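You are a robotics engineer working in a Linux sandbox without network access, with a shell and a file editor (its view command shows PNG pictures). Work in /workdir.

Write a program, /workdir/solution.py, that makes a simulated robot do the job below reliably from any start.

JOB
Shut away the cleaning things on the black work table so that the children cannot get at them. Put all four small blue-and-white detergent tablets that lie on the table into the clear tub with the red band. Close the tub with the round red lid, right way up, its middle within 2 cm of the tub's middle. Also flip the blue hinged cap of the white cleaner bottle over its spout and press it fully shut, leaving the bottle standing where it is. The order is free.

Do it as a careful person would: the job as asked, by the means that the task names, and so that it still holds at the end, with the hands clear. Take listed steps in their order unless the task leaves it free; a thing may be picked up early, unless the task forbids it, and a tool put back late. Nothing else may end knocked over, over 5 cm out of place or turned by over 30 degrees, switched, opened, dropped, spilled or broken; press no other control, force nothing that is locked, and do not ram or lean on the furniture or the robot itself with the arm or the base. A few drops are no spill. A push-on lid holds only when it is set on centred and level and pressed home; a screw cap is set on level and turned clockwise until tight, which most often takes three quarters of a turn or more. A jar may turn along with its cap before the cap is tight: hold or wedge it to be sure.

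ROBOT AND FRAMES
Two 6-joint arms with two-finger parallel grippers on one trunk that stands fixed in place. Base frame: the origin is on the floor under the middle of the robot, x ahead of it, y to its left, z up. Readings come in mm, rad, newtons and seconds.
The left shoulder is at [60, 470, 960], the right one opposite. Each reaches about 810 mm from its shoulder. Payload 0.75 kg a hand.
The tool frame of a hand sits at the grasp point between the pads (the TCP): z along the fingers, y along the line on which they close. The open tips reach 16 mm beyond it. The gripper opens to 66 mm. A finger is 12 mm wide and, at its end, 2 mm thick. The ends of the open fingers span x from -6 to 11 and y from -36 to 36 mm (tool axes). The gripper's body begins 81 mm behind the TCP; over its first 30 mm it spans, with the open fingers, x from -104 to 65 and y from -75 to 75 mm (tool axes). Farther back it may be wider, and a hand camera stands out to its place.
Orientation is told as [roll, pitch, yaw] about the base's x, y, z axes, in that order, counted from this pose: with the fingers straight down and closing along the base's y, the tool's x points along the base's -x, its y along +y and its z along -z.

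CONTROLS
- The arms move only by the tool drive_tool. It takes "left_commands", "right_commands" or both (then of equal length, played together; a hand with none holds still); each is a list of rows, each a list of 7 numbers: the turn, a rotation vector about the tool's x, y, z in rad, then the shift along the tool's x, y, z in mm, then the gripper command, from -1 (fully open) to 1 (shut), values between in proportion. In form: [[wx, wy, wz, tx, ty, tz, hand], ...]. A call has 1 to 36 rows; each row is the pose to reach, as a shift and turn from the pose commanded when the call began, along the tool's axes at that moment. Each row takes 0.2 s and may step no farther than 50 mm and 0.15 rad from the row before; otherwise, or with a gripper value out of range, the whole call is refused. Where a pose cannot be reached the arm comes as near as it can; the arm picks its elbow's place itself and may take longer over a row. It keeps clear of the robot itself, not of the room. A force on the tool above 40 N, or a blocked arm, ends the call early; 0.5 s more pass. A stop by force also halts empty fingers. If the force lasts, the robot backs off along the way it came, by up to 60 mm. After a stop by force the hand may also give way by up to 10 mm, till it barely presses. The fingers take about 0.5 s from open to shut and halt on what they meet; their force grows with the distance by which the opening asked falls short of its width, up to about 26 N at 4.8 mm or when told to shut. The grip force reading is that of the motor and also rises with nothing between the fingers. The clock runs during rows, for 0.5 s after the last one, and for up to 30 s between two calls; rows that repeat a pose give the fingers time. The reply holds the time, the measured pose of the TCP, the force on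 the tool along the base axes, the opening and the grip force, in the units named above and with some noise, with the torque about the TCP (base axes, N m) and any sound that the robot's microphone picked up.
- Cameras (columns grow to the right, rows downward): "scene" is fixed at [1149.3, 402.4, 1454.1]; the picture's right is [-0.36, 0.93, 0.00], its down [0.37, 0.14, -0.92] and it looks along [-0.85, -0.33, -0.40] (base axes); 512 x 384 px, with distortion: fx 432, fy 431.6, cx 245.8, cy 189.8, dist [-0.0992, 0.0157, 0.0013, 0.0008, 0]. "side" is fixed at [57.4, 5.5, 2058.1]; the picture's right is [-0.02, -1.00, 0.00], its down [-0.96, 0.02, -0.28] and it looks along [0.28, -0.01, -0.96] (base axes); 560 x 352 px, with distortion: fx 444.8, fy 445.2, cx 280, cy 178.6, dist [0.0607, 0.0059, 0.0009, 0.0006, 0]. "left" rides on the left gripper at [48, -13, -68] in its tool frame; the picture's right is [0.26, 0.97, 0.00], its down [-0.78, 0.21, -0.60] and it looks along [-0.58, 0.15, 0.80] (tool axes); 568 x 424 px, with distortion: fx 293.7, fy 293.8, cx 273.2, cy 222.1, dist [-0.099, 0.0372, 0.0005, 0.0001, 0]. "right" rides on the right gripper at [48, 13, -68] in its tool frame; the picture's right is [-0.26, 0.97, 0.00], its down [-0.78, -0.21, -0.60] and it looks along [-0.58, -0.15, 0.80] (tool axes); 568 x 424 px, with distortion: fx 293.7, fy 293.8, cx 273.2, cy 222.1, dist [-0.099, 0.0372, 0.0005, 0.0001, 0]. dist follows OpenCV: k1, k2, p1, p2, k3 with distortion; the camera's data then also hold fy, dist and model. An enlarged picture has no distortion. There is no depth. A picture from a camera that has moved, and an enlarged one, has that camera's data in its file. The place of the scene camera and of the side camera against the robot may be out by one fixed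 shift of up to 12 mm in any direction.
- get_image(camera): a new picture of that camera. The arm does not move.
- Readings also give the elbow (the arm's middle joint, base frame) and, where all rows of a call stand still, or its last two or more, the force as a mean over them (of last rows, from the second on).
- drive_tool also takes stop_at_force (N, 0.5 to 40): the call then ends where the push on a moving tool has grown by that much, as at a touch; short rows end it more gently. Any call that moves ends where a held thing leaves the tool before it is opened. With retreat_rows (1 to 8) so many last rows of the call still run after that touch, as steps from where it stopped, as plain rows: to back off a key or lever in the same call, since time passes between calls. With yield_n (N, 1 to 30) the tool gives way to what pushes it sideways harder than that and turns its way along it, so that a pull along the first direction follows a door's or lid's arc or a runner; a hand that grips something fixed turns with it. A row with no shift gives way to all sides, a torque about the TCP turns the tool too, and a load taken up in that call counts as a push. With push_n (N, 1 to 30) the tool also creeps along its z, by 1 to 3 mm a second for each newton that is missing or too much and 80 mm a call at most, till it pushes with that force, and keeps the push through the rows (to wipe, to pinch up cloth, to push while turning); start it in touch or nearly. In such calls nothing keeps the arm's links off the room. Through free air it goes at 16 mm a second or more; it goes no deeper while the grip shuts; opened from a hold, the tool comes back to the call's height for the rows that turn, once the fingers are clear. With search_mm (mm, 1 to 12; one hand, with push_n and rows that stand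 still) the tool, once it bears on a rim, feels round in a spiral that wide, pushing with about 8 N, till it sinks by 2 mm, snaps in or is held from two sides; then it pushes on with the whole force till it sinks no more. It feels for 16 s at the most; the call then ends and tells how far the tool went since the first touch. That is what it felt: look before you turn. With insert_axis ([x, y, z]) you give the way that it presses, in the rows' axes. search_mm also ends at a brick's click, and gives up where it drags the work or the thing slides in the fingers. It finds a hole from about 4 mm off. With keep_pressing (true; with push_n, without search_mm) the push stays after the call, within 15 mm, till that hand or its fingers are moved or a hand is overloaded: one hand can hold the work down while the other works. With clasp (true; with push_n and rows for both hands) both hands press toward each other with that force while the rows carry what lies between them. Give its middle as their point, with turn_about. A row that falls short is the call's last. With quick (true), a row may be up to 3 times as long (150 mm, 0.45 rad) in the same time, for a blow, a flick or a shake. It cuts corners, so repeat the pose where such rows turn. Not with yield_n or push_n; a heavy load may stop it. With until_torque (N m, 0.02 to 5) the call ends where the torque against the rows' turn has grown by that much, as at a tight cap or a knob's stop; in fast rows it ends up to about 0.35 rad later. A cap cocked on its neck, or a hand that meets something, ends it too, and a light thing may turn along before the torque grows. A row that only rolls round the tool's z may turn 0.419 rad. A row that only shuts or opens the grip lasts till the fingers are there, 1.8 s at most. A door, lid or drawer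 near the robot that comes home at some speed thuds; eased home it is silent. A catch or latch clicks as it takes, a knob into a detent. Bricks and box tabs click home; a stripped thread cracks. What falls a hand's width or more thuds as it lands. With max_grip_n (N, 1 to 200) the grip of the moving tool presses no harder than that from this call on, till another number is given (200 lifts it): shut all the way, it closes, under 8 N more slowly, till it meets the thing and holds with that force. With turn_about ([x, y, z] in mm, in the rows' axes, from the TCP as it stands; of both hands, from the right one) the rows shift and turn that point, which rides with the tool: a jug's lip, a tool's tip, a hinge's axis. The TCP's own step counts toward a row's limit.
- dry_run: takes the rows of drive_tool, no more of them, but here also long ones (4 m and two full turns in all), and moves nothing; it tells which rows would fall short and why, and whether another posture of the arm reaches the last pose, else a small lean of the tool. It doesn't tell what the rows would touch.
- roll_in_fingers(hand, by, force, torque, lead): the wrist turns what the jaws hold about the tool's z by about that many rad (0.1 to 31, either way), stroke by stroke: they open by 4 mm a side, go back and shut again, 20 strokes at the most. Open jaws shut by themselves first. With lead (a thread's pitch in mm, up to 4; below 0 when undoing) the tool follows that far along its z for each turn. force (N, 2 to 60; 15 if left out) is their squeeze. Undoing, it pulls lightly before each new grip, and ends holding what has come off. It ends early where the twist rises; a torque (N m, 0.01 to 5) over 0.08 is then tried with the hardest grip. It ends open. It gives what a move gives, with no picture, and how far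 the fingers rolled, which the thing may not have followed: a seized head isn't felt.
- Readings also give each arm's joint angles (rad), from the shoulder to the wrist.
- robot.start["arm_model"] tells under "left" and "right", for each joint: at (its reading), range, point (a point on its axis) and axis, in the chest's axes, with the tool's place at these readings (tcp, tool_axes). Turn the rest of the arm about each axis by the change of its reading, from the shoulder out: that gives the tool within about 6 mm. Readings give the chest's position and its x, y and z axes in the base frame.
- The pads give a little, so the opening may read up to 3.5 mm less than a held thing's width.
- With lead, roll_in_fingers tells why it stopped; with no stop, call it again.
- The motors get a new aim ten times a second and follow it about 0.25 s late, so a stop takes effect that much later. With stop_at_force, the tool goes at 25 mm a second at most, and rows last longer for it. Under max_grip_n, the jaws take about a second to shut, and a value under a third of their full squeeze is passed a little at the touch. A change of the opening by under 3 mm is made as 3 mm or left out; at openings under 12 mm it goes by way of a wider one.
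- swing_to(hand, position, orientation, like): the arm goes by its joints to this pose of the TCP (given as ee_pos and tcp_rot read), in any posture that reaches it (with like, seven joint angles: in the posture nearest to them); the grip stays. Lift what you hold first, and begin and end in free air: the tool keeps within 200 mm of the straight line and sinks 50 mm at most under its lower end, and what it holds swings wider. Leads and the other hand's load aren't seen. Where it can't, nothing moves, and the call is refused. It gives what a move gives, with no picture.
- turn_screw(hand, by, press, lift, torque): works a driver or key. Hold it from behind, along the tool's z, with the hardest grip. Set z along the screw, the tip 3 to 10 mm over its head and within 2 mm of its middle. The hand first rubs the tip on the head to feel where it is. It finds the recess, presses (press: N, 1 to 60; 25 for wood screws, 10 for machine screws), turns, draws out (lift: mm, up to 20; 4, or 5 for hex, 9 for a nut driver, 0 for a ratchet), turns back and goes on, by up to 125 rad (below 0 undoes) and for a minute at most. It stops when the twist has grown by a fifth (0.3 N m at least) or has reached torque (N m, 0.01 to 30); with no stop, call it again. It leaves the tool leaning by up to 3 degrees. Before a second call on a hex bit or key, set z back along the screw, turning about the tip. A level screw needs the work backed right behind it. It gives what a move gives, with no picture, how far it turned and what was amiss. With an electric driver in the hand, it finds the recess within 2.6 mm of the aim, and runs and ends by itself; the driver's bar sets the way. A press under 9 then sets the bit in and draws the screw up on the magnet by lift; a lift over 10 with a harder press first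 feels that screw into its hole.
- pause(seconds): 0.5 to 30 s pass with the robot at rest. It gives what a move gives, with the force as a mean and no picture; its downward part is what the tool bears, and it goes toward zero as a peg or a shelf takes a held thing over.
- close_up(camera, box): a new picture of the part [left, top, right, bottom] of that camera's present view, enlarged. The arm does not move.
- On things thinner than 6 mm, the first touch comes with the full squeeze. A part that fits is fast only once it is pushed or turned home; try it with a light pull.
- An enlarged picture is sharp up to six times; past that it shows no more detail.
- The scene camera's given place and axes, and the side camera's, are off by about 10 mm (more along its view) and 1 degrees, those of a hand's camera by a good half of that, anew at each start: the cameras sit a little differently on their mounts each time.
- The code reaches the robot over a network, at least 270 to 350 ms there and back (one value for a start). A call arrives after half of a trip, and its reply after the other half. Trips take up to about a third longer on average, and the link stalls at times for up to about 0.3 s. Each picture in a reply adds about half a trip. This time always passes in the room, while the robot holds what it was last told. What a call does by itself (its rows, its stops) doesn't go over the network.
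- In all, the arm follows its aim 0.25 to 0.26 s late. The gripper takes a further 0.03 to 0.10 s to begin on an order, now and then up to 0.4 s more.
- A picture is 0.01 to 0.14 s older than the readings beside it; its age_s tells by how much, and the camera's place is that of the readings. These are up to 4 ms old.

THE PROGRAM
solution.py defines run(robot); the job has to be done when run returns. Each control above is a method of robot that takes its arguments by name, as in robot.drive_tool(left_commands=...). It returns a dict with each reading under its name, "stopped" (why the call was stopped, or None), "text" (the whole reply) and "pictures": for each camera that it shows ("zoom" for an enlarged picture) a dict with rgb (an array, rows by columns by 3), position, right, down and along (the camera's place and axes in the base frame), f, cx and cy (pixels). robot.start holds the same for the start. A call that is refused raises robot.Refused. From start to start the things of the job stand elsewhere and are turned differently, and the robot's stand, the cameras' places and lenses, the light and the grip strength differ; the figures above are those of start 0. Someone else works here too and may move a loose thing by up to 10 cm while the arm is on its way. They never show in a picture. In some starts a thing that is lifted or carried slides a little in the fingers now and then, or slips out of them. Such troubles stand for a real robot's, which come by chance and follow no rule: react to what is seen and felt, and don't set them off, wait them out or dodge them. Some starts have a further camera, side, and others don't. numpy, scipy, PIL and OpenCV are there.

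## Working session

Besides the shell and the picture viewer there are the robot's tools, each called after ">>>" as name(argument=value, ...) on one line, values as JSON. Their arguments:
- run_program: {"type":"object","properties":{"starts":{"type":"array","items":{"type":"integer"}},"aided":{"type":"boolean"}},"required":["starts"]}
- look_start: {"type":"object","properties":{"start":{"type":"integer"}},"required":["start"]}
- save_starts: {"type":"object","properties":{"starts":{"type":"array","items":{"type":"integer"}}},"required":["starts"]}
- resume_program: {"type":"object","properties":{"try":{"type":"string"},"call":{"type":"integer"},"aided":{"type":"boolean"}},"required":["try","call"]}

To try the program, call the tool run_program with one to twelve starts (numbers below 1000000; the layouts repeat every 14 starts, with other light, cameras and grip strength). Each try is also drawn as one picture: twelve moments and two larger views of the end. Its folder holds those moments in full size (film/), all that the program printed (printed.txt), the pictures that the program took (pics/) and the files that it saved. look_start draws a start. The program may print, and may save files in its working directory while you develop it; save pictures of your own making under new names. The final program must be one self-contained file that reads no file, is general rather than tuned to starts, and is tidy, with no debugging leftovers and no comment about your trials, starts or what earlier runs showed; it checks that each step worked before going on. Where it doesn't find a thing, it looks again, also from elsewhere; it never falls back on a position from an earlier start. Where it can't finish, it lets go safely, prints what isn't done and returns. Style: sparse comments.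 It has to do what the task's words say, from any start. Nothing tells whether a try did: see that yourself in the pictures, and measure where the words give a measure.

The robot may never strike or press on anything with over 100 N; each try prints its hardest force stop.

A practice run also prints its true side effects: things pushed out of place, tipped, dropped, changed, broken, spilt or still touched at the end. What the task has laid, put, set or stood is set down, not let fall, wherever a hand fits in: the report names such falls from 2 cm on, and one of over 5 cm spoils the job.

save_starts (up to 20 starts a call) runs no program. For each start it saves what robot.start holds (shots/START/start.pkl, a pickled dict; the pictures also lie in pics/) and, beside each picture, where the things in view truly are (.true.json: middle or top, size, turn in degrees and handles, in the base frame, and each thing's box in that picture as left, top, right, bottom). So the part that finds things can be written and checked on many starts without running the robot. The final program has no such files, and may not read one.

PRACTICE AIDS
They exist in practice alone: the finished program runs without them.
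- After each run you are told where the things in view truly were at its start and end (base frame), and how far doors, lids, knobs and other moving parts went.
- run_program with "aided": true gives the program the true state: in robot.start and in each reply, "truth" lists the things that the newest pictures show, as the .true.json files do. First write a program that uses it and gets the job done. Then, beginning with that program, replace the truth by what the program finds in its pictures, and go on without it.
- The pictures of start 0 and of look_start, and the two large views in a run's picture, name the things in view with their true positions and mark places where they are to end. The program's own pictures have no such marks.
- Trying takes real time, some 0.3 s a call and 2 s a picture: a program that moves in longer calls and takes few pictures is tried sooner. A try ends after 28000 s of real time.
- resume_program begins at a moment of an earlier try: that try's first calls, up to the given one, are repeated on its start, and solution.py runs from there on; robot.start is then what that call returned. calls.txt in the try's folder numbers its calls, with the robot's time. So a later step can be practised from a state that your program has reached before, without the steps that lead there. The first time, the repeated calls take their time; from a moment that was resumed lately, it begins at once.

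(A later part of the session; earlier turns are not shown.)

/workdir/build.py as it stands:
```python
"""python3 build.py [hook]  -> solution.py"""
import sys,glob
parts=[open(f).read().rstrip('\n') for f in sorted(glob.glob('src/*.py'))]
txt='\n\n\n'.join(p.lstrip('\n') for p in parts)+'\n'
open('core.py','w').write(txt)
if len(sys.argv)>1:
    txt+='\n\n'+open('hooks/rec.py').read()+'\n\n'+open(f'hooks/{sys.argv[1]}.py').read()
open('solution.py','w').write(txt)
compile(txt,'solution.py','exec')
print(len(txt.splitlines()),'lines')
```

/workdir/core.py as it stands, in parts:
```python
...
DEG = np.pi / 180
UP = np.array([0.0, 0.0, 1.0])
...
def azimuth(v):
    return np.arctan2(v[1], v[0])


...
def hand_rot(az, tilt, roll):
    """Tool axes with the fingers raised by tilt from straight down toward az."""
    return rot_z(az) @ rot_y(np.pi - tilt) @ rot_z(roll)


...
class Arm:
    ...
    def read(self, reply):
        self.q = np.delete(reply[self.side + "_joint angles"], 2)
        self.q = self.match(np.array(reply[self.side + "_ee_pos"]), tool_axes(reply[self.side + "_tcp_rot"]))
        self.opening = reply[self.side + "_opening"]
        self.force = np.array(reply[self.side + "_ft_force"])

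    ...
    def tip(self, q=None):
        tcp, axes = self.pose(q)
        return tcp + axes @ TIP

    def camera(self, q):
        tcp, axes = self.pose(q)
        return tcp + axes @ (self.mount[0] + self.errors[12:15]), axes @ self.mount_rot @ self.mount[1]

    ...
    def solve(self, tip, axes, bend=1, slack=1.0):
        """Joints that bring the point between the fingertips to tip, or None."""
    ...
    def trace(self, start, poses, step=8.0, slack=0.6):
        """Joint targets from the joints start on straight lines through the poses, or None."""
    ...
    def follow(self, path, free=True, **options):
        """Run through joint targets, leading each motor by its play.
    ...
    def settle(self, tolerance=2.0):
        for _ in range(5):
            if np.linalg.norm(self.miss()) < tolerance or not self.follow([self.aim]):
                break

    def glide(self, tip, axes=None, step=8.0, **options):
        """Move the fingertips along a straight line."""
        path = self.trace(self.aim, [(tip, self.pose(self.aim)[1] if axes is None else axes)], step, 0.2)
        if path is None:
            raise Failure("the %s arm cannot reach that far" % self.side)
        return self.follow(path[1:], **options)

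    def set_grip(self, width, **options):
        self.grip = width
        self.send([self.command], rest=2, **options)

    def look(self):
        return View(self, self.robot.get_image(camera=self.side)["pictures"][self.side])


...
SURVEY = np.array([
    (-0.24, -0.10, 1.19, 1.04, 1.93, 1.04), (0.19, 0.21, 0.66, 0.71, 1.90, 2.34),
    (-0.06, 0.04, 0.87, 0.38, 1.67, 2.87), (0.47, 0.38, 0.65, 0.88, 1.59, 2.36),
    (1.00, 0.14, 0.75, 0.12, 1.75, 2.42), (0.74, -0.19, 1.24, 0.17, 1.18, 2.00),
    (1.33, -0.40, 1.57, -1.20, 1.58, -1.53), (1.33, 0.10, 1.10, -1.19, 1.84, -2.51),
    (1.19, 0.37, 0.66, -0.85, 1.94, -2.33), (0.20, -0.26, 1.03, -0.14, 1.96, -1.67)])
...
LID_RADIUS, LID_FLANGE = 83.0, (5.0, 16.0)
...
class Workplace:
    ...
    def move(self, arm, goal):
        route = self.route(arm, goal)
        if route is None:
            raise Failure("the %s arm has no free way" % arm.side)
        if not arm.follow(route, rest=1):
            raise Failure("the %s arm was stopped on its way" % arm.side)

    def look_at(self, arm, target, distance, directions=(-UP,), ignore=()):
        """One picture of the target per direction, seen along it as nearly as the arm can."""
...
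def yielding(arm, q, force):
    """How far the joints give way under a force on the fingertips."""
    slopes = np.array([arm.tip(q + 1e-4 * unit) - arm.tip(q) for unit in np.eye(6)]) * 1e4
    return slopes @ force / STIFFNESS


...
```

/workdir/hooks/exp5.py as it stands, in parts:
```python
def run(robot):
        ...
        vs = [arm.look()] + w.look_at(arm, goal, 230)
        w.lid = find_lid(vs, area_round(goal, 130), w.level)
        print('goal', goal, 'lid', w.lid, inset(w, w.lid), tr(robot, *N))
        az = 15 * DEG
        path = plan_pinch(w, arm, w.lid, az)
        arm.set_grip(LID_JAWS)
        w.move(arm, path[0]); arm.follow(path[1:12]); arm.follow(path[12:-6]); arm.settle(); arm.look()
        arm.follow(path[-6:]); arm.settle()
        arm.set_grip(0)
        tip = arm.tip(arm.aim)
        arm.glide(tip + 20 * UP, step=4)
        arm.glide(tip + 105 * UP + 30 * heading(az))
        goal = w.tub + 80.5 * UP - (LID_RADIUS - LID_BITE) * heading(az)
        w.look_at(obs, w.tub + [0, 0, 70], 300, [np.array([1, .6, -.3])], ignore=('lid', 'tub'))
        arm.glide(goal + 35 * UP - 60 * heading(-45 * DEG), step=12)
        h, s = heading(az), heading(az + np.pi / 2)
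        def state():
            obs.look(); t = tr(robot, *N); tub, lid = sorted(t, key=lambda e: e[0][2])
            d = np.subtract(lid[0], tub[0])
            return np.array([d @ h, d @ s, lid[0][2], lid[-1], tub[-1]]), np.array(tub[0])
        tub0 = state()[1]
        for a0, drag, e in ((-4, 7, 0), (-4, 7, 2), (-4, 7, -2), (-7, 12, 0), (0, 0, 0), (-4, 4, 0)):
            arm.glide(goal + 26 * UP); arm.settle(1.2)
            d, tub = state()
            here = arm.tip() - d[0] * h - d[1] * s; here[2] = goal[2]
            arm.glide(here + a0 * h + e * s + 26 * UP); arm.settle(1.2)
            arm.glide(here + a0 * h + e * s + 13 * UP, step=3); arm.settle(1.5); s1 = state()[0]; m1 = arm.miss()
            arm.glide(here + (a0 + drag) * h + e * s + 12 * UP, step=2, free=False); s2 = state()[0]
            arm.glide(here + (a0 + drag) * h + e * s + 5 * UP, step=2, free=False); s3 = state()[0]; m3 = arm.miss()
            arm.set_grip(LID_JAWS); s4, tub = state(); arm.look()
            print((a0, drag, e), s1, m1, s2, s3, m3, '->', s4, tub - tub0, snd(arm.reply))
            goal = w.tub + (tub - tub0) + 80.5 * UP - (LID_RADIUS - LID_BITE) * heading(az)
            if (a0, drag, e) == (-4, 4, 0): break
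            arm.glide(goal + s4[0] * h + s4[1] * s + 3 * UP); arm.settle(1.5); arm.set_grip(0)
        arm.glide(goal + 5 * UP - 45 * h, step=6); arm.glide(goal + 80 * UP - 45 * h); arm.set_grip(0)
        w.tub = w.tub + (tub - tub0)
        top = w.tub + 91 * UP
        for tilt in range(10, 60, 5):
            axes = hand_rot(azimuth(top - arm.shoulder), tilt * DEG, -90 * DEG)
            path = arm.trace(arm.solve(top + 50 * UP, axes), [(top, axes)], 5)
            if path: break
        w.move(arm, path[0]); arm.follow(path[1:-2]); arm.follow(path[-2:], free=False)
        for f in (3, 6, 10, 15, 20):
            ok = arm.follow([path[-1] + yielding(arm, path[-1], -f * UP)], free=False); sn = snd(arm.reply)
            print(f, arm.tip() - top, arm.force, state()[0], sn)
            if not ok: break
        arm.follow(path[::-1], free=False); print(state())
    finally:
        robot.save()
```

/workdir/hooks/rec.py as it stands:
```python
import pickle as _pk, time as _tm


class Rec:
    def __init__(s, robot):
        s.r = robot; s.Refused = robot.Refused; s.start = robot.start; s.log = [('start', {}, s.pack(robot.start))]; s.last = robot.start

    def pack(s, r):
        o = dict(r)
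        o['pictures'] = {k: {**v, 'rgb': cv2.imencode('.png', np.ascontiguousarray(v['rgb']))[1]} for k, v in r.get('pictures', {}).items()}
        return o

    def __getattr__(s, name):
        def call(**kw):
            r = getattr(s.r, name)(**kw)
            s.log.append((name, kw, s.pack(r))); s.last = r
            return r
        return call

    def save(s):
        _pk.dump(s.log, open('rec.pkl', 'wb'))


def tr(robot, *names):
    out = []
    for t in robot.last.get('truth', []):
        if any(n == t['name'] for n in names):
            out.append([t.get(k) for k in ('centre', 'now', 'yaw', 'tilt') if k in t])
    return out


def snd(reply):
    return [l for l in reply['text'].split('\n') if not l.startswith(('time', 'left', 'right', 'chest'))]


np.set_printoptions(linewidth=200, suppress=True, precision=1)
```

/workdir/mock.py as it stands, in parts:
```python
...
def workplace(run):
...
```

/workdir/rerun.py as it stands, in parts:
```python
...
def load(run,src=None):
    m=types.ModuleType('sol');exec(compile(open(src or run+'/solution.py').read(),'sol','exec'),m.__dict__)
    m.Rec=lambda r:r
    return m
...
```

View /workdir/v/m.png

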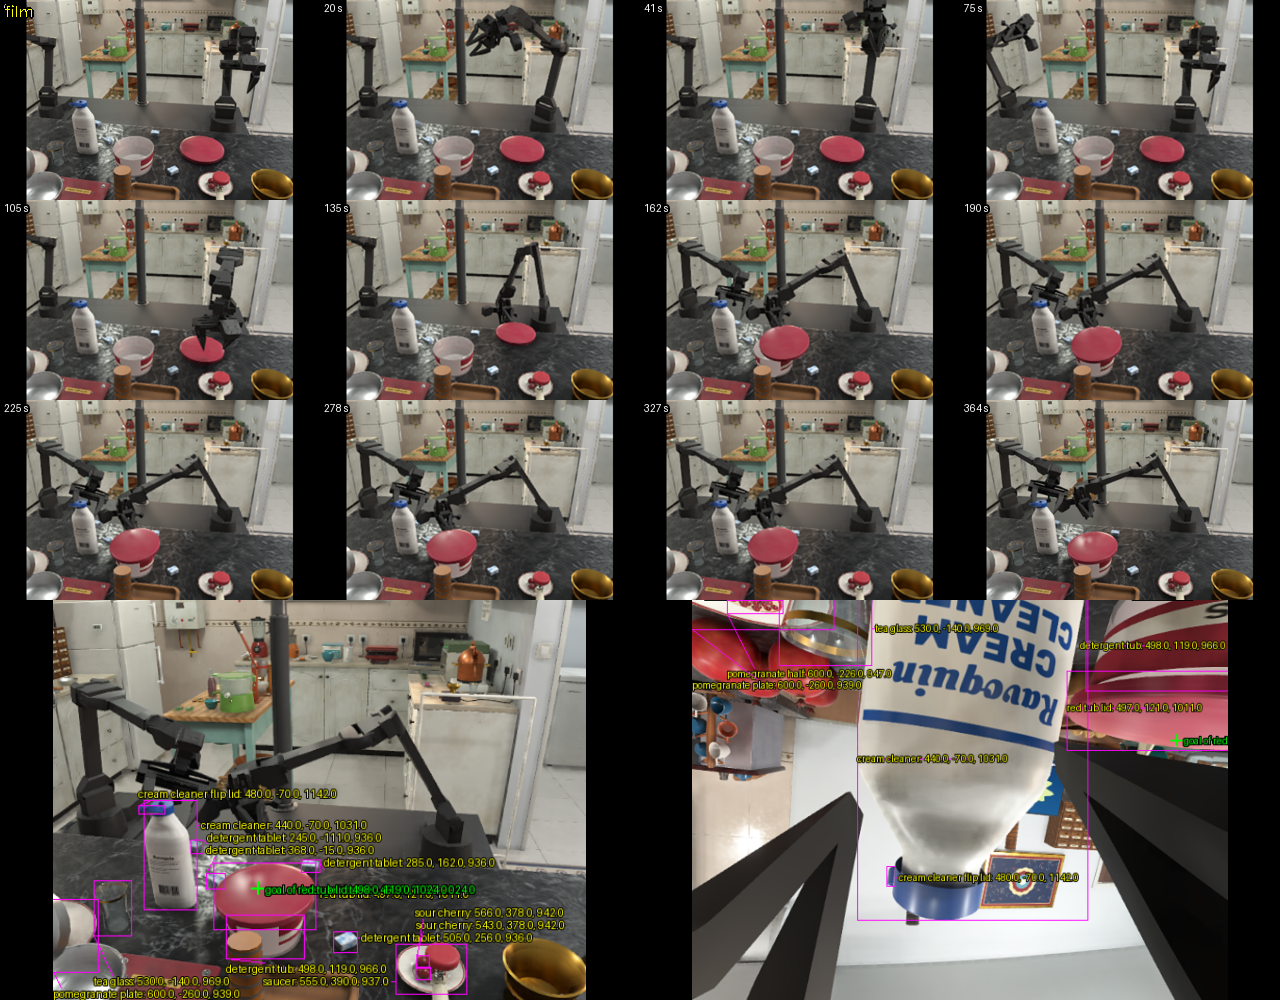

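```bash
cd /workdir && ls runs/015_start18/film; grep -rh -i -A6 '"goal' shots/0/pics/000_scene.true.json 2>/dev/null | head -30; python3 - <<'E'
import json,glob
f=sorted(glob.glob('/workdir/shots/*/pics/000_scene.true.json')+glob.glob('/workdir/shots/*/000_scene.true.json'))[0]
d=json.load(open(f));d=d if isinstance(d,list) else list(d.values())[0]
for t in d:
    if isinstance(t,dict) and any(w in t.get('name','') for w in('tub','goal')): print(t)
E
python3 - <<'E'
s=open('/workdir/hooks/exp5.py').read()
s=s.replace("[np.array([1, .6, -.3])]","[np.array([0.3, 1, -.5])]").replace("w.tub + [0, 0, 70], 300","w.tub + [0, 0, 70], 400")
s=s.replace("for a0, drag, e in ((-4, 7, 0), (-4, 7, 2), (-4, 7, -2), (-7, 12, 0), (0, 0, 0), (-4, 4, 0)):","for a0, drag, e in ((-4, 4, 0),):")
s=s.replace("arm.set_grip(0)\n        w.tub","arm.set_grip(0); w.lid = None\n        w.tub")
s=s.replace("(3, 6, 10, 15, 20)","(3, 6, 9, 12, 15, 18, 21, 24)")
s=s.replace("        w.look_at(obs, w.tub + [0, 0, 70], 400, [np.array([0.3, 1, -.5])], ignore=('lid', 'tub'))\n","        obs.follow([SURVEY[3]])\n")
open('/workdir/hooks/exp5.py','w').write(s)
E
python3 build.py exp5; cat > t.py <<'E'
from mock import *
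w=workplace('sv/0')
for k,q in enumerate(SURVEY):
    e,R=w.right.camera(q);v=w.views[0]
    l=(w.tub+70*UP-e)@R;print(k,w.right.tip(q),l[:2]/l[2])
E
python3 t.py
```

```text
00_0s.png
01_20s.png
02_41s.png
03_75s.png
04_105s.png
05_135s.png
06_162s.png
07_190s.png
08_225s.png
09_278s.png
10_327s.png
11_364s.png
1138 lines
0 [ 364.74 -365.83 1277.89] [ 0.22 -0.59]
1 [ 423.21 -265.19 1271.84] [ 0.05 -0.93]
2 [ 477.77 -415.98 1271.61] [-0.77 -0.34]
3 [ 421.46 -100.76 1252.18] [ 0.43 -0.38]
4 [ 274.99  -91.25 1251.83] [ 0.57 -0.71]
5 [ 354.92 -155.79 1286.62] [-0.08 -0.5 ]
6 [ 315.51 -289.14 1307.7 ] [-0.21  0.32]
7 [ 331.28 -186.87 1272.39] [-1.22 -0.2 ]
8 [ 359.13 -138.36 1222.13] [-0.83 -0.22]
9 [ 332.29 -447.48 1285.11] [-0.04  0.35]Traceback (most recent call last):
  File "<stdin>", line 4, in <module>
TypeError: 'float' object is not iterable
```

```bash
cd /workdir && sed -i 's/SURVEY\[3\]/SURVEY[5]/' hooks/exp5.py && python3 build.py exp5; f=$(ls shots/*/pics/000_scene.true.json | head -1); python3 - $f <<'E'
import json,sys
d=json.load(open(sys.argv[1]))
print(list(d) if isinstance(d,dict) else len(d))
for v in (d.values() if isinstance(d,dict) else [d]):
    if isinstance(v,list):
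        for t in v:
            if 'tub' in str(t) or 'goal' in str(t): print(t)
E
```

```text
1138 lines
['time_s', 'things']
{'name': 'detergent tub', 'centre': [519.0, 75.0, 966.0], 'size': [136.0, 136.0, 75.0], 'yaw': -99.0, 'tilt': 0, 'foot_top_z': [928.0, 1003.0], 'box': [173, 237, 242, 306]}
{'name': 'red tub lid', 'centre': [407.0, 359.0, 937.0], 'size': [166.0, 166.0, 19.0], 'yaw': 120.0, 'tilt': 0, 'foot_top_z': [928.0, 947.0], 'handles': [[407.0, 359.0, 940.0]], 'box': [319, 256, 402, 310]}
```

>>> run_program(starts=[14,18], aided=true)

```text
start 14: the program ran to its end; ended at 195 s after 101 calls; force stops 1, the hardest at 40 N; side effects: none; picture: runs/016_start14/film.png
truly, at the start (base frame, mm): detergent tablet middle [339.0, -39.0, 936.0], turned -159.0 degrees; detergent tub middle [519.0, 75.0, 966.0], turned -99.0 degrees; detergent tablet middle [323.0, 107.0, 936.0], turned -94.0 degrees; detergent tablet middle [603.0, 237.0, 936.0], turned -112.0 degrees; detergent tablet middle [380.0, -87.0, 936.0], turned 4.0 degrees; red tub lid middle [407.0, 359.0, 937.0], turned 120.0 degrees; cream cleaner flip lid middle [530.0, -70.0, 1142.0], turned to 150.0 degrees (shut 0.0, open 150.0); brass pestle middle [575.0, 635.0, 998.0], turned -90.0 degrees; sour cherry middle [593.0, 401.0, 942.0], turned -90.0 degrees; sour cherry middle [593.0, 378.0, 942.0], turned -90.0 degrees; saucer middle [605.0, 390.0, 937.0], turned -90.0 degrees; sour cherry middle [616.0, 401.0, 942.0], turned -90.0 degrees; side plate middle [620.0, -455.0, 937.0], turned -90.0 degrees; sour cherry middle [616.0, 378.0, 942.0], turned -90.0 degrees; brass mortar middle [640.0, 540.0, 964.0], turned -90.0 degrees; pomegranate half middle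 [650.0, -294.0, 947.0], turned -90.0 degrees
truly, at the end (base frame, mm): detergent tablet middle [339.0, -39.0, 936.0], turned -159.0 degrees; detergent tub middle [512.0, 81.0, 966.0], turned -99.0 degrees; detergent tablet middle [323.0, 107.0, 936.0], turned -94.0 degrees; detergent tablet middle [603.0, 237.0, 936.0], turned -112.0 degrees; detergent tablet middle [380.0, -87.0, 936.0], turned 4.0 degrees; red tub lid middle [511.0, 81.0, 1011.0], turned 120.0 degrees; cream cleaner flip lid middle [530.0, -70.0, 1142.0], turned to 150.0 degrees (shut 0.0, open 150.0); cream cleaner middle [490.0, -70.0, 1031.0], turned -90.0 degrees; tea glass middle [580.0, -140.0, 969.0], turned -90.0 degrees; sour cherry middle [593.0, 378.0, 942.0], turned -90.0 degrees; sour cherry middle [616.0, 378.0, 942.0], turned -90.0 degrees; saucer middle [605.0, 390.0, 937.0], turned -90.0 degrees; sour cherry middle [593.0, 401.0, 942.0], turned -90.0 degrees; pomegranate press middle [808.0, -10.0, 1031.0], turned -90.0 degrees; nutcracker middle [815.0, 210.0, 960.0], turned -90.0 degrees; sour cherry middle [616.0, 401.0, 942.0], turned -90.0 degrees
truly, parts that move: cream cleaner flip lid turns from 0 (shut) to 150 (open) degrees: 150 at the start, 150 to 150 on the way, 150 at the end; cherry stoner plunger slides from 0 (shut) to 22 (open) mm: -0 at the start, -0 to -0 on the way, -0 at the end
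miss [-0.4  0.7  0.5]
goal [311.2 320.3 929.9] lid [317.1 322.6 929.9] 45.835513566776626 [[[519.0, 75.0, 966.0], -99.0, 0], [[318.0, 324.0, 937.0], 121.0, 0]]
(-4, 4, 0) [  -3.9    1.  1013.     4.     0. ] [-0.4  0.4 -1.2] [  -1.9    0.5 1013.     4.     0. ] [  -1.     0.3 1013.     3.     0. ] [-1.  -0.3  5.6] -> [  -1.     0.3 1011.     2.     0. ] [0. 0. 0.] []
3 [-0.7 -0.6  2.3] [ 2.3 -2.4 10.2] [  -1.     0.3 1011.     2.     0. ] []
6 [-1.8  0.1  2. ] [ 15.8 -15.5  23.3] [  -1.     0.3 1011.     2.     0. ] []
9 [-2.7  1.1  1.7] [ 4.9 -5.6 19.4] [  -1.     0.3 1011.     2.     0. ] []
12 [-4.1  2.3  1.5] [ 1.6 -2.1 20.3] [  -1.     0.3 1011.     2.     0. ] []
15 [-4.3  2.3  4.3] [-5.7  5.2 -2.7] [  -1.     0.3 1011.     2.     0. ] ['stops so far: 1, the hardest at 40 N', 'stopped in row 1 (left hand): the force on the tool passed its limit at 40 N (the readings are from after the stop); the commanded pose is now the measured one']
(array([  -1. ,    0.3, 1011. ,    2. ,    0. ]), array([512.,  81., 966.]))

start 18: the program ran to its end; ended at 205 s after 102 calls; force stops 0; side effects: none; picture: runs/016_start18/film.png
truly, at the start (base frame, mm): detergent tablet middle [368.0, -15.0, 936.0], turned -119.0 degrees; detergent tub middle [487.0, 122.0, 966.0], turned -87.0 degrees; detergent tablet middle [285.0, 162.0, 936.0], turned -95.0 degrees; detergent tablet middle [505.0, 256.0, 936.0], turned -49.0 degrees; detergent tablet middle [245.0, -111.0, 936.0], turned -107.0 degrees; red tub lid middle [372.0, 353.0, 937.0], turned 8.0 degrees; cream cleaner flip lid middle [480.0, -70.0, 1142.0], turned to 150.0 degrees (shut 0.0, open 150.0); brass pestle middle [525.0, 635.0, 998.0], turned -90.0 degrees; sour cherry middle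 [543.0, 401.0, 942.0], turned -90.0 degrees; sour cherry middle [543.0, 378.0, 942.0], turned -90.0 degrees; saucer middle [555.0, 390.0, 937.0], turned -90.0 degrees; side plate middle [570.0, -455.0, 937.0], turned -90.0 degrees; sour cherry middle [566.0, 401.0, 942.0], turned -90.0 degrees; sour cherry middle [566.0, 378.0, 942.0], turned -90.0 degrees; brass mortar middle [590.0, 540.0, 964.0], turned -90.0 degrees; cherry stoner plunger middle [680.0, 380.0, 1071.0], slid to -0.0 (shut 0.0, open 22.0)
truly, at the end (base frame, mm): detergent tablet middle [368.0, -15.0, 936.0], turned -119.0 degrees; detergent tub middle [488.0, 124.0, 966.0], turned -88.0 degrees; detergent tablet middle [285.0, 162.0, 936.0], turned -95.0 degrees; detergent tablet middle [505.0, 256.0, 936.0], turned -49.0 degrees; detergent tablet middle [245.0, -111.0, 936.0], turned -107.0 degrees; red tub lid middle [483.0, 122.0, 1012.0], turned 9.0 degrees; cream cleaner flip lid middle [480.0, -70.0, 1142.0], turned to 150.0 degrees (shut 0.0, open 150.0); cream cleaner middle [440.0, -70.0, 1031.0], turned -90.0 degrees; tea glass middle [530.0, -140.0, 969.0], turned -90.0 degrees; sour cherry middle [543.0, 378.0, 942.0], turned -90.0 degrees; sour cherry middle [566.0, 378.0, 942.0], turned -90.0 degrees; cherry stoner plunger middle [680.0, 380.0, 1071.0], slid to -0.0 (shut 0.0, open 22.0); saucer middle [555.0, 390.0, 937.0], turned -90.0 degrees; sour cherry middle [543.0, 401.0, 942.0], turned -90.0 degrees; sour cherry middle [566.0, 401.0, 942.0], turned -90.0 degrees; nutcracker middle [765.0, 210.0, 960.0], turned -90.0 degrees
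truly, parts that move: cream cleaner flip lid turns from 0 (shut) to 150 (open) degrees: 150 at the start, 150 to 150 on the way, 150 at the end; cherry stoner plunger slides from 0 (shut) to 22 (open) mm: -0 at the start, -0 to -0 on the way, -0 at the end; press lever turns from 0 (shut) to 62 (open) degrees: 0 at the start, 0 to 0 on the way, 0 at the end
miss [-0.2 -0.9  0.8]
goal [269.7 320.8 929. ] lid [276.3 323.2 929. ] 46.603120985752426 [[[487.0, 122.0, 966.0], -87.0, 0], [[269.0, 325.0, 937.0], 8.0, 0]]
(-4, 4, 0) [  -4.4   -0.9 1015.     5.     0. ] [ 0.2 -1.1  1. ] [  -2.2   -0.4 1014.     5.     2. ] [  -4.4   -0.9 1012.     3.     0. ] [-0.8 -2.1  4.4] -> [  -4.4   -0.9 1012.     3.     0. ] [3. 0. 0.] []
3 [-0.   0.2  2.2] [ 19.6 -15.8  23.3] [  -4.4   -0.9 1012.     2.     0. ] []
6 [-0.1  0.4  2. ] [ 20.4 -16.9  26.9] [  -4.4   -0.9 1012.     3.     0. ] []
9 [-0.7  0.8  2.1] [ 19.9 -16.7  29.6] [  -4.4   -0.9 1012.     3.     0. ] []
12 [-2.3  1.8  2.7] [-5.2  4.7  0.8] [  -4.4   -0.9 1012.     2.     0. ] []
15 [-2.4  2.   2.3] [ 12.  -10.1  17.3] [  -4.4   -0.9 1012.     2.     0. ] []
18 [-2.5  2.2  2.2] [ 6.2 -4.7 15.6] [  -4.4   -0.9 1012.     2.     0. ] []
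21 [-2.7  2.4  2.1] [ 5.6 -4.7 18.7] [  -4.4   -0.9 1012.     3.     0. ] []
24 [-3.   2.7  2.1] [ 1.1 -1.4 20.1] [  -4.6   -1.9 1012.     3.     0. ] []
(array([  -5.3,   -0.6, 1012. ,    3. ,    0. ]), array([488., 124., 966.]))
```

```bash
cd /workdir && python3 - <<'E'
s=open('/workdir/hooks/exp5.py').read()
a=s.index("        arm.glide(goal + 5 * UP - 45 * h")
s=s[:a]+'''        arm.glide(goal + 5 * UP - 40 * h, step=6); arm.set_grip(0); arm.look()
        w.tub = w.tub + (tub - tub0); w.lid = None
        rim = w.tub + 85 * UP - LID_RADIUS * h
        for over in (0, 2, 4, 7):
            arm.glide(rim - 9 * h); arm.settle(1.5)
            arm.glide(rim + over * h, step=1.5, free=False); m = arm.tip() - rim; s1 = state()
            arm.glide(rim - 9 * h, step=2, free=False); s2, tub = state(); arm.look()
            print('nudge', over, m @ h, s1[0], '->', s2, tub - tub0)
        w.tub = w.tub + (tub - s1[1]) * 0
        arm.glide(rim - 30 * h); arm.glide(rim - 30 * h + 80 * UP)
        for r in (40, 0):
            top = w.tub + 91 * UP - r * h
            for tilt in range(10, 60, 5):
                axes = hand_rot(azimuth(top - arm.shoulder), tilt * DEG, -90 * DEG)
                path = arm.trace(arm.solve(top + 50 * UP, axes), [(top, axes)], 5)
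                if path: break
            w.move(arm, path[0]); arm.follow(path[1:-2]); arm.follow(path[-2:], free=False)
            for f in (3, 6, 10, 14):
                ok = arm.follow([path[-1] + yielding(arm, path[-1], -f * UP)], free=False); sn = snd(arm.reply)
                print(r, f, arm.tip() - top, arm.force, state()[0], sn)
                if not ok: break
            arm.follow(path[::-1], free=False); print(state())
    finally:
        robot.save()
'''
open('/workdir/hooks/exp6.py','w').write(s)
E
python3 build.py exp6
```

```text
1147 lines
```

>>> run_program(starts=[14,18], aided=true)

```text
start 14: the program ran to its end; ended at 241 s after 137 calls; force stops 0; side effects: none; picture: runs/017_start14/film.png
truly, at the start (base frame, mm): detergent tablet middle [339.0, -39.0, 936.0], turned -159.0 degrees; detergent tub middle [519.0, 75.0, 966.0], turned -99.0 degrees; detergent tablet middle [323.0, 107.0, 936.0], turned -94.0 degrees; detergent tablet middle [603.0, 237.0, 936.0], turned -112.0 degrees; detergent tablet middle [380.0, -87.0, 936.0], turned 4.0 degrees; red tub lid middle [407.0, 359.0, 937.0], turned 120.0 degrees; cream cleaner flip lid middle [530.0, -70.0, 1142.0], turned to 150.0 degrees (shut 0.0, open 150.0); brass pestle middle [575.0, 635.0, 998.0], turned -90.0 degrees; sour cherry middle [593.0, 401.0, 942.0], turned -90.0 degrees; sour cherry middle [593.0, 378.0, 942.0], turned -90.0 degrees; saucer middle [605.0, 390.0, 937.0], turned -90.0 degrees; sour cherry middle [616.0, 401.0, 942.0], turned -90.0 degrees; side plate middle [620.0, -455.0, 937.0], turned -90.0 degrees; sour cherry middle [616.0, 378.0, 942.0], turned -90.0 degrees; brass mortar middle [640.0, 540.0, 964.0], turned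 -90.0 degrees; pomegranate half middle [650.0, -294.0, 947.0], turned -90.0 degrees
truly, at the end (base frame, mm): detergent tablet middle [339.0, -39.0, 936.0], turned -159.0 degrees; detergent tub middle [517.0, 83.0, 966.0], turned -98.0 degrees; detergent tablet middle [323.0, 107.0, 936.0], turned -94.0 degrees; detergent tablet middle [603.0, 237.0, 936.0], turned -112.0 degrees; detergent tablet middle [380.0, -87.0, 936.0], turned 4.0 degrees; red tub lid middle [516.0, 83.0, 1011.0], turned 119.0 degrees; cream cleaner flip lid middle [530.0, -70.0, 1142.0], turned to 150.0 degrees (shut 0.0, open 150.0); cream cleaner middle [490.0, -70.0, 1031.0], turned -90.0 degrees; tea glass middle [580.0, -140.0, 969.0], turned -90.0 degrees; sour cherry middle [593.0, 378.0, 942.0], turned -90.0 degrees; sour cherry middle [616.0, 378.0, 942.0], turned -90.0 degrees; cherry stoner plunger middle [730.0, 380.0, 1071.0], slid to -0.0 (shut 0.0, open 22.0); saucer middle [605.0, 390.0, 937.0], turned -90.0 degrees; sour cherry middle [593.0, 401.0, 942.0], turned -90.0 degrees; pomegranate press middle [808.0, -10.0, 1031.0], turned -90.0 degrees; pomegranate half middle [650.0, -226.0, 947.0], turned -90.0 degrees
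truly, parts that move: cream cleaner flip lid turns from 0 (shut) to 150 (open) degrees: 150 at the start, 150 to 150 on the way, 150 at the end; cherry stoner plunger slides from 0 (shut) to 22 (open) mm: -0 at the start, -0 to -0 on the way, -0 at the end
miss [-0.4  0.8  0.3]
goal [310.8 320.2 929.7] lid [316.7 322.7 929.7] 45.950904908677714 [[[519.0, 75.0, 966.0], -99.0, 0], [[317.0, 324.0, 937.0], 121.0, 0]]
(-4, 4, 0) [  -3.2   -0.2 1015.     5.     0. ] [ 0.6 -0.6  0.8] [   0.    0. 1014.    5.    0.] [   1.    -0.3 1013.     4.     0. ] [ 0.2 -0.6  5.8] -> [   1.    -0.3 1011.     2.     0. ] [0. 0. 0.] []
nudge 0 -0.4735606892332262 [   1.    -0.3 1011.     2.     0. ] -> [   1.    -0.3 1011.     2.     0. ] [0. 0. 0.]
nudge 2 0.48007850101708754 [   1.    -0.3 1011.     2.     0. ] -> [   1.    -0.3 1011.     2.     0. ] [0. 0. 0.]
nudge 4 2.7518059524339034 [   0.    0. 1011.    2.    0.] -> [   0.    0. 1011.    2.    0.] [2. 0. 0.]
nudge 7 6.237388712339822 [   1.    -0.3 1011.     2.     0. ] -> [   0.    0. 1011.    2.    0.] [6. 1. 0.]
40 3 [-1.  -0.1  3.1] [-2.1  0.6  6.7] [   0.    0. 1011.    2.    0.] []
40 6 [-1.1  0.4  3. ] [ 0.8 -2.1 15.4] [   0.    0. 1011.    2.    0.] []
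40 10 [-2.   1.3  2.3] [ 11.1 -11.5  25.8] [  -1.     0.3 1011.     1.     1. ] []
40 14 [-4.4  1.7  2.2] [ 6.  -8.8 28.5] [  -1.9    0.5 1012.     1.     2. ] []
(array([  -1. ,    0.3, 1011. ,    2. ,    0. ]), array([524.,  77., 966.]))
0 3 [-1.1  0.7  1.9] [-0.6  1.9  7.2] [   0.    0. 1011.    2.    0.] []
0 6 [-1.9  1.4  1.8] [ 0.4 -1.3 13.4] [   0.    0. 1011.    2.    0.] []
0 10 [-2.2  1.8  1.7] [ 17.1 -15.2  29.2] [   0.    0. 1011.    2.    0.] []
0 14 [-5.3  4.1  2.3] [-9.8  7.5 -0.3] [  -1.     0.3 1011.     2.     0. ] []
(array([  -1. ,    0.3, 1011. ,    2. ,    0. ]), array([517.,  83., 966.]))

start 18: the program ran to its end; ended at 250 s after 135 calls; force stops 1, the hardest at 40 N; side effects: none; picture: runs/017_start18/film.png
truly, at the start (base frame, mm): detergent tablet middle [368.0, -15.0, 936.0], turned -119.0 degrees; detergent tub middle [487.0, 122.0, 966.0], turned -87.0 degrees; detergent tablet middle [285.0, 162.0, 936.0], turned -95.0 degrees; detergent tablet middle [505.0, 256.0, 936.0], turned -49.0 degrees; detergent tablet middle [245.0, -111.0, 936.0], turned -107.0 degrees; red tub lid middle [372.0, 353.0, 937.0], turned 8.0 degrees; cream cleaner flip lid middle [480.0, -70.0, 1142.0], turned to 150.0 degrees (shut 0.0, open 150.0); brass pestle middle [525.0, 635.0, 998.0], turned -90.0 degrees; sour cherry middle [543.0, 401.0, 942.0], turned -90.0 degrees; sour cherry middle [543.0, 378.0, 942.0], turned -90.0 degrees; saucer middle [555.0, 390.0, 937.0], turned -90.0 degrees; side plate middle [570.0, -455.0, 937.0], turned -90.0 degrees; sour cherry middle [566.0, 401.0, 942.0], turned -90.0 degrees; sour cherry middle [566.0, 378.0, 942.0], turned -90.0 degrees; brass mortar middle [590.0, 540.0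, 964.0], turned -90.0 degrees; cherry stoner plunger middle [680.0, 380.0, 1071.0], slid to -0.0 (shut 0.0, open 22.0)
truly, at the end (base frame, mm): detergent tablet middle [368.0, -15.0, 936.0], turned -119.0 degrees; detergent tub middle [495.0, 124.0, 966.0], turned -88.0 degrees; detergent tablet middle [285.0, 162.0, 936.0], turned -95.0 degrees; detergent tablet middle [505.0, 256.0, 936.0], turned -49.0 degrees; detergent tablet middle [245.0, -111.0, 936.0], turned -107.0 degrees; red tub lid middle [491.0, 125.0, 1012.0], turned 8.0 degrees; cream cleaner flip lid middle [480.0, -70.0, 1142.0], turned to 150.0 degrees (shut 0.0, open 150.0); cream cleaner middle [440.0, -70.0, 1031.0], turned -90.0 degrees; sour cherry middle [543.0, 378.0, 942.0], turned -90.0 degrees; tea glass middle [530.0, -140.0, 969.0], turned -90.0 degrees; sour cherry middle [566.0, 378.0, 942.0], turned -90.0 degrees; saucer middle [555.0, 390.0, 937.0], turned -90.0 degrees; sour cherry middle [543.0, 401.0, 942.0], turned -90.0 degrees; cherry stoner plunger middle [680.0, 380.0, 1071.0], slid to -0.0 (shut 0.0, open 22.0); sour cherry middle [566.0, 401.0, 942.0], turned -90.0 degrees; nutcracker middle [765.0, 210.0, 960.0], turned -90.0 degrees
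truly, parts that move: cream cleaner flip lid turns from 0 (shut) to 150 (open) degrees: 150 at the start, 150 to 150 on the way, 150 at the end; cherry stoner plunger slides from 0 (shut) to 22 (open) mm: -0 at the start, -0 to -0 on the way, -0 at the end; press lever turns from 0 (shut) to 62 (open) degrees: 0 at the start, 0 to 0 on the way, 0 at the end
miss [0.5 0.7 0.7]
goal [269.4 320.8 929.5] lid [275.5 323.1 929.5] 46.103596226089415 [[[487.0, 122.0, 966.0], -87.0, 0], [[268.0, 326.0, 937.0], 7.0, 0]]
(-4, 4, 0) [  -4.1    0.1 1015.     5.     0. ] [-0.  -0.3  0.6] [  -2.9    0.8 1014.     5.     2. ] [  -2.2   -0.4 1013.     3.     0. ] [-1.3 -1.6  4.1] -> [  -2.2   -0.4 1012.     3.     0. ] [1. 0. 0.] []
nudge 0 -0.5109548280540958 [  -3.2   -0.2 1012.     3.     0. ] -> [  -2.2   -0.4 1012.     3.     0. ] [2. 0. 0.]
nudge 2 0.937785079624807 [  -2.2   -0.4 1012.     3.     0. ] -> [  -2.2   -0.4 1012.     3.     0. ] [3. 0. 0.]
nudge 4 2.39512441767632 [  -3.2   -0.2 1012.     3.     0. ] -> [  -2.2   -0.4 1012.     3.     0. ] [5. 1. 0.]
nudge 7 5.477647913140739 [  -2.2   -0.4 1012.     3.     0. ] -> [  -2.2   -0.4 1012.     3.     0. ] [8. 1. 0.]
40 3 [-1.5  0.1  2.8] [ 11.7 -10.8  20.4] [  -3.2   -0.2 1013.     0.     0. ] []
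40 6 [-1.5  0.2  2.8] [ 1.4 -2.5 16.5] [  -3.2   -0.2 1013.     0.     0. ] []
40 10 [-1.3  0.9  3.4] [-4.5  5.2 -4. ] [  -2.6    1.7 1012.     2.     0. ] ['stops so far: 1, the hardest at 40 N', 'stopped in row 1 (left hand): the force on the tool passed its limit at 40 N (the readings are from after the stop); the commanded pose is now the measured one']
(array([  -2.6,    1.7, 1011. ,    2. ,    0. ]), array([495., 123., 966.]))
0 3 [-1.3  1.4  1.9] [ 3.4 -1.2 12. ] [  -2.6    1.7 1011.     2.     0. ] ['stops so far: 1, the hardest at 40 N']
0 6 [-1.5  1.6  1.6] [ 5.2 -4.5 17.5] [  -2.6    1.7 1011.     2.     0. ] ['stops so far: 1, the hardest at 40 N']
0 10 [-1.8  1.9  1.4] [11.3 -7.6 26.1] [  -2.9    0.8 1011.     2.     0. ] ['stops so far: 1, the hardest at 40 N']
0 14 [-2.6  2.1  1.5] [10.5 -7.4 29.5] [  -3.6    2.  1011.     2.     0. ] ['stops so far: 1, the hardest at 40 N']
(array([  -3.6,    2. , 1012. ,    2. ,    0. ]), array([495., 124., 966.]))
```

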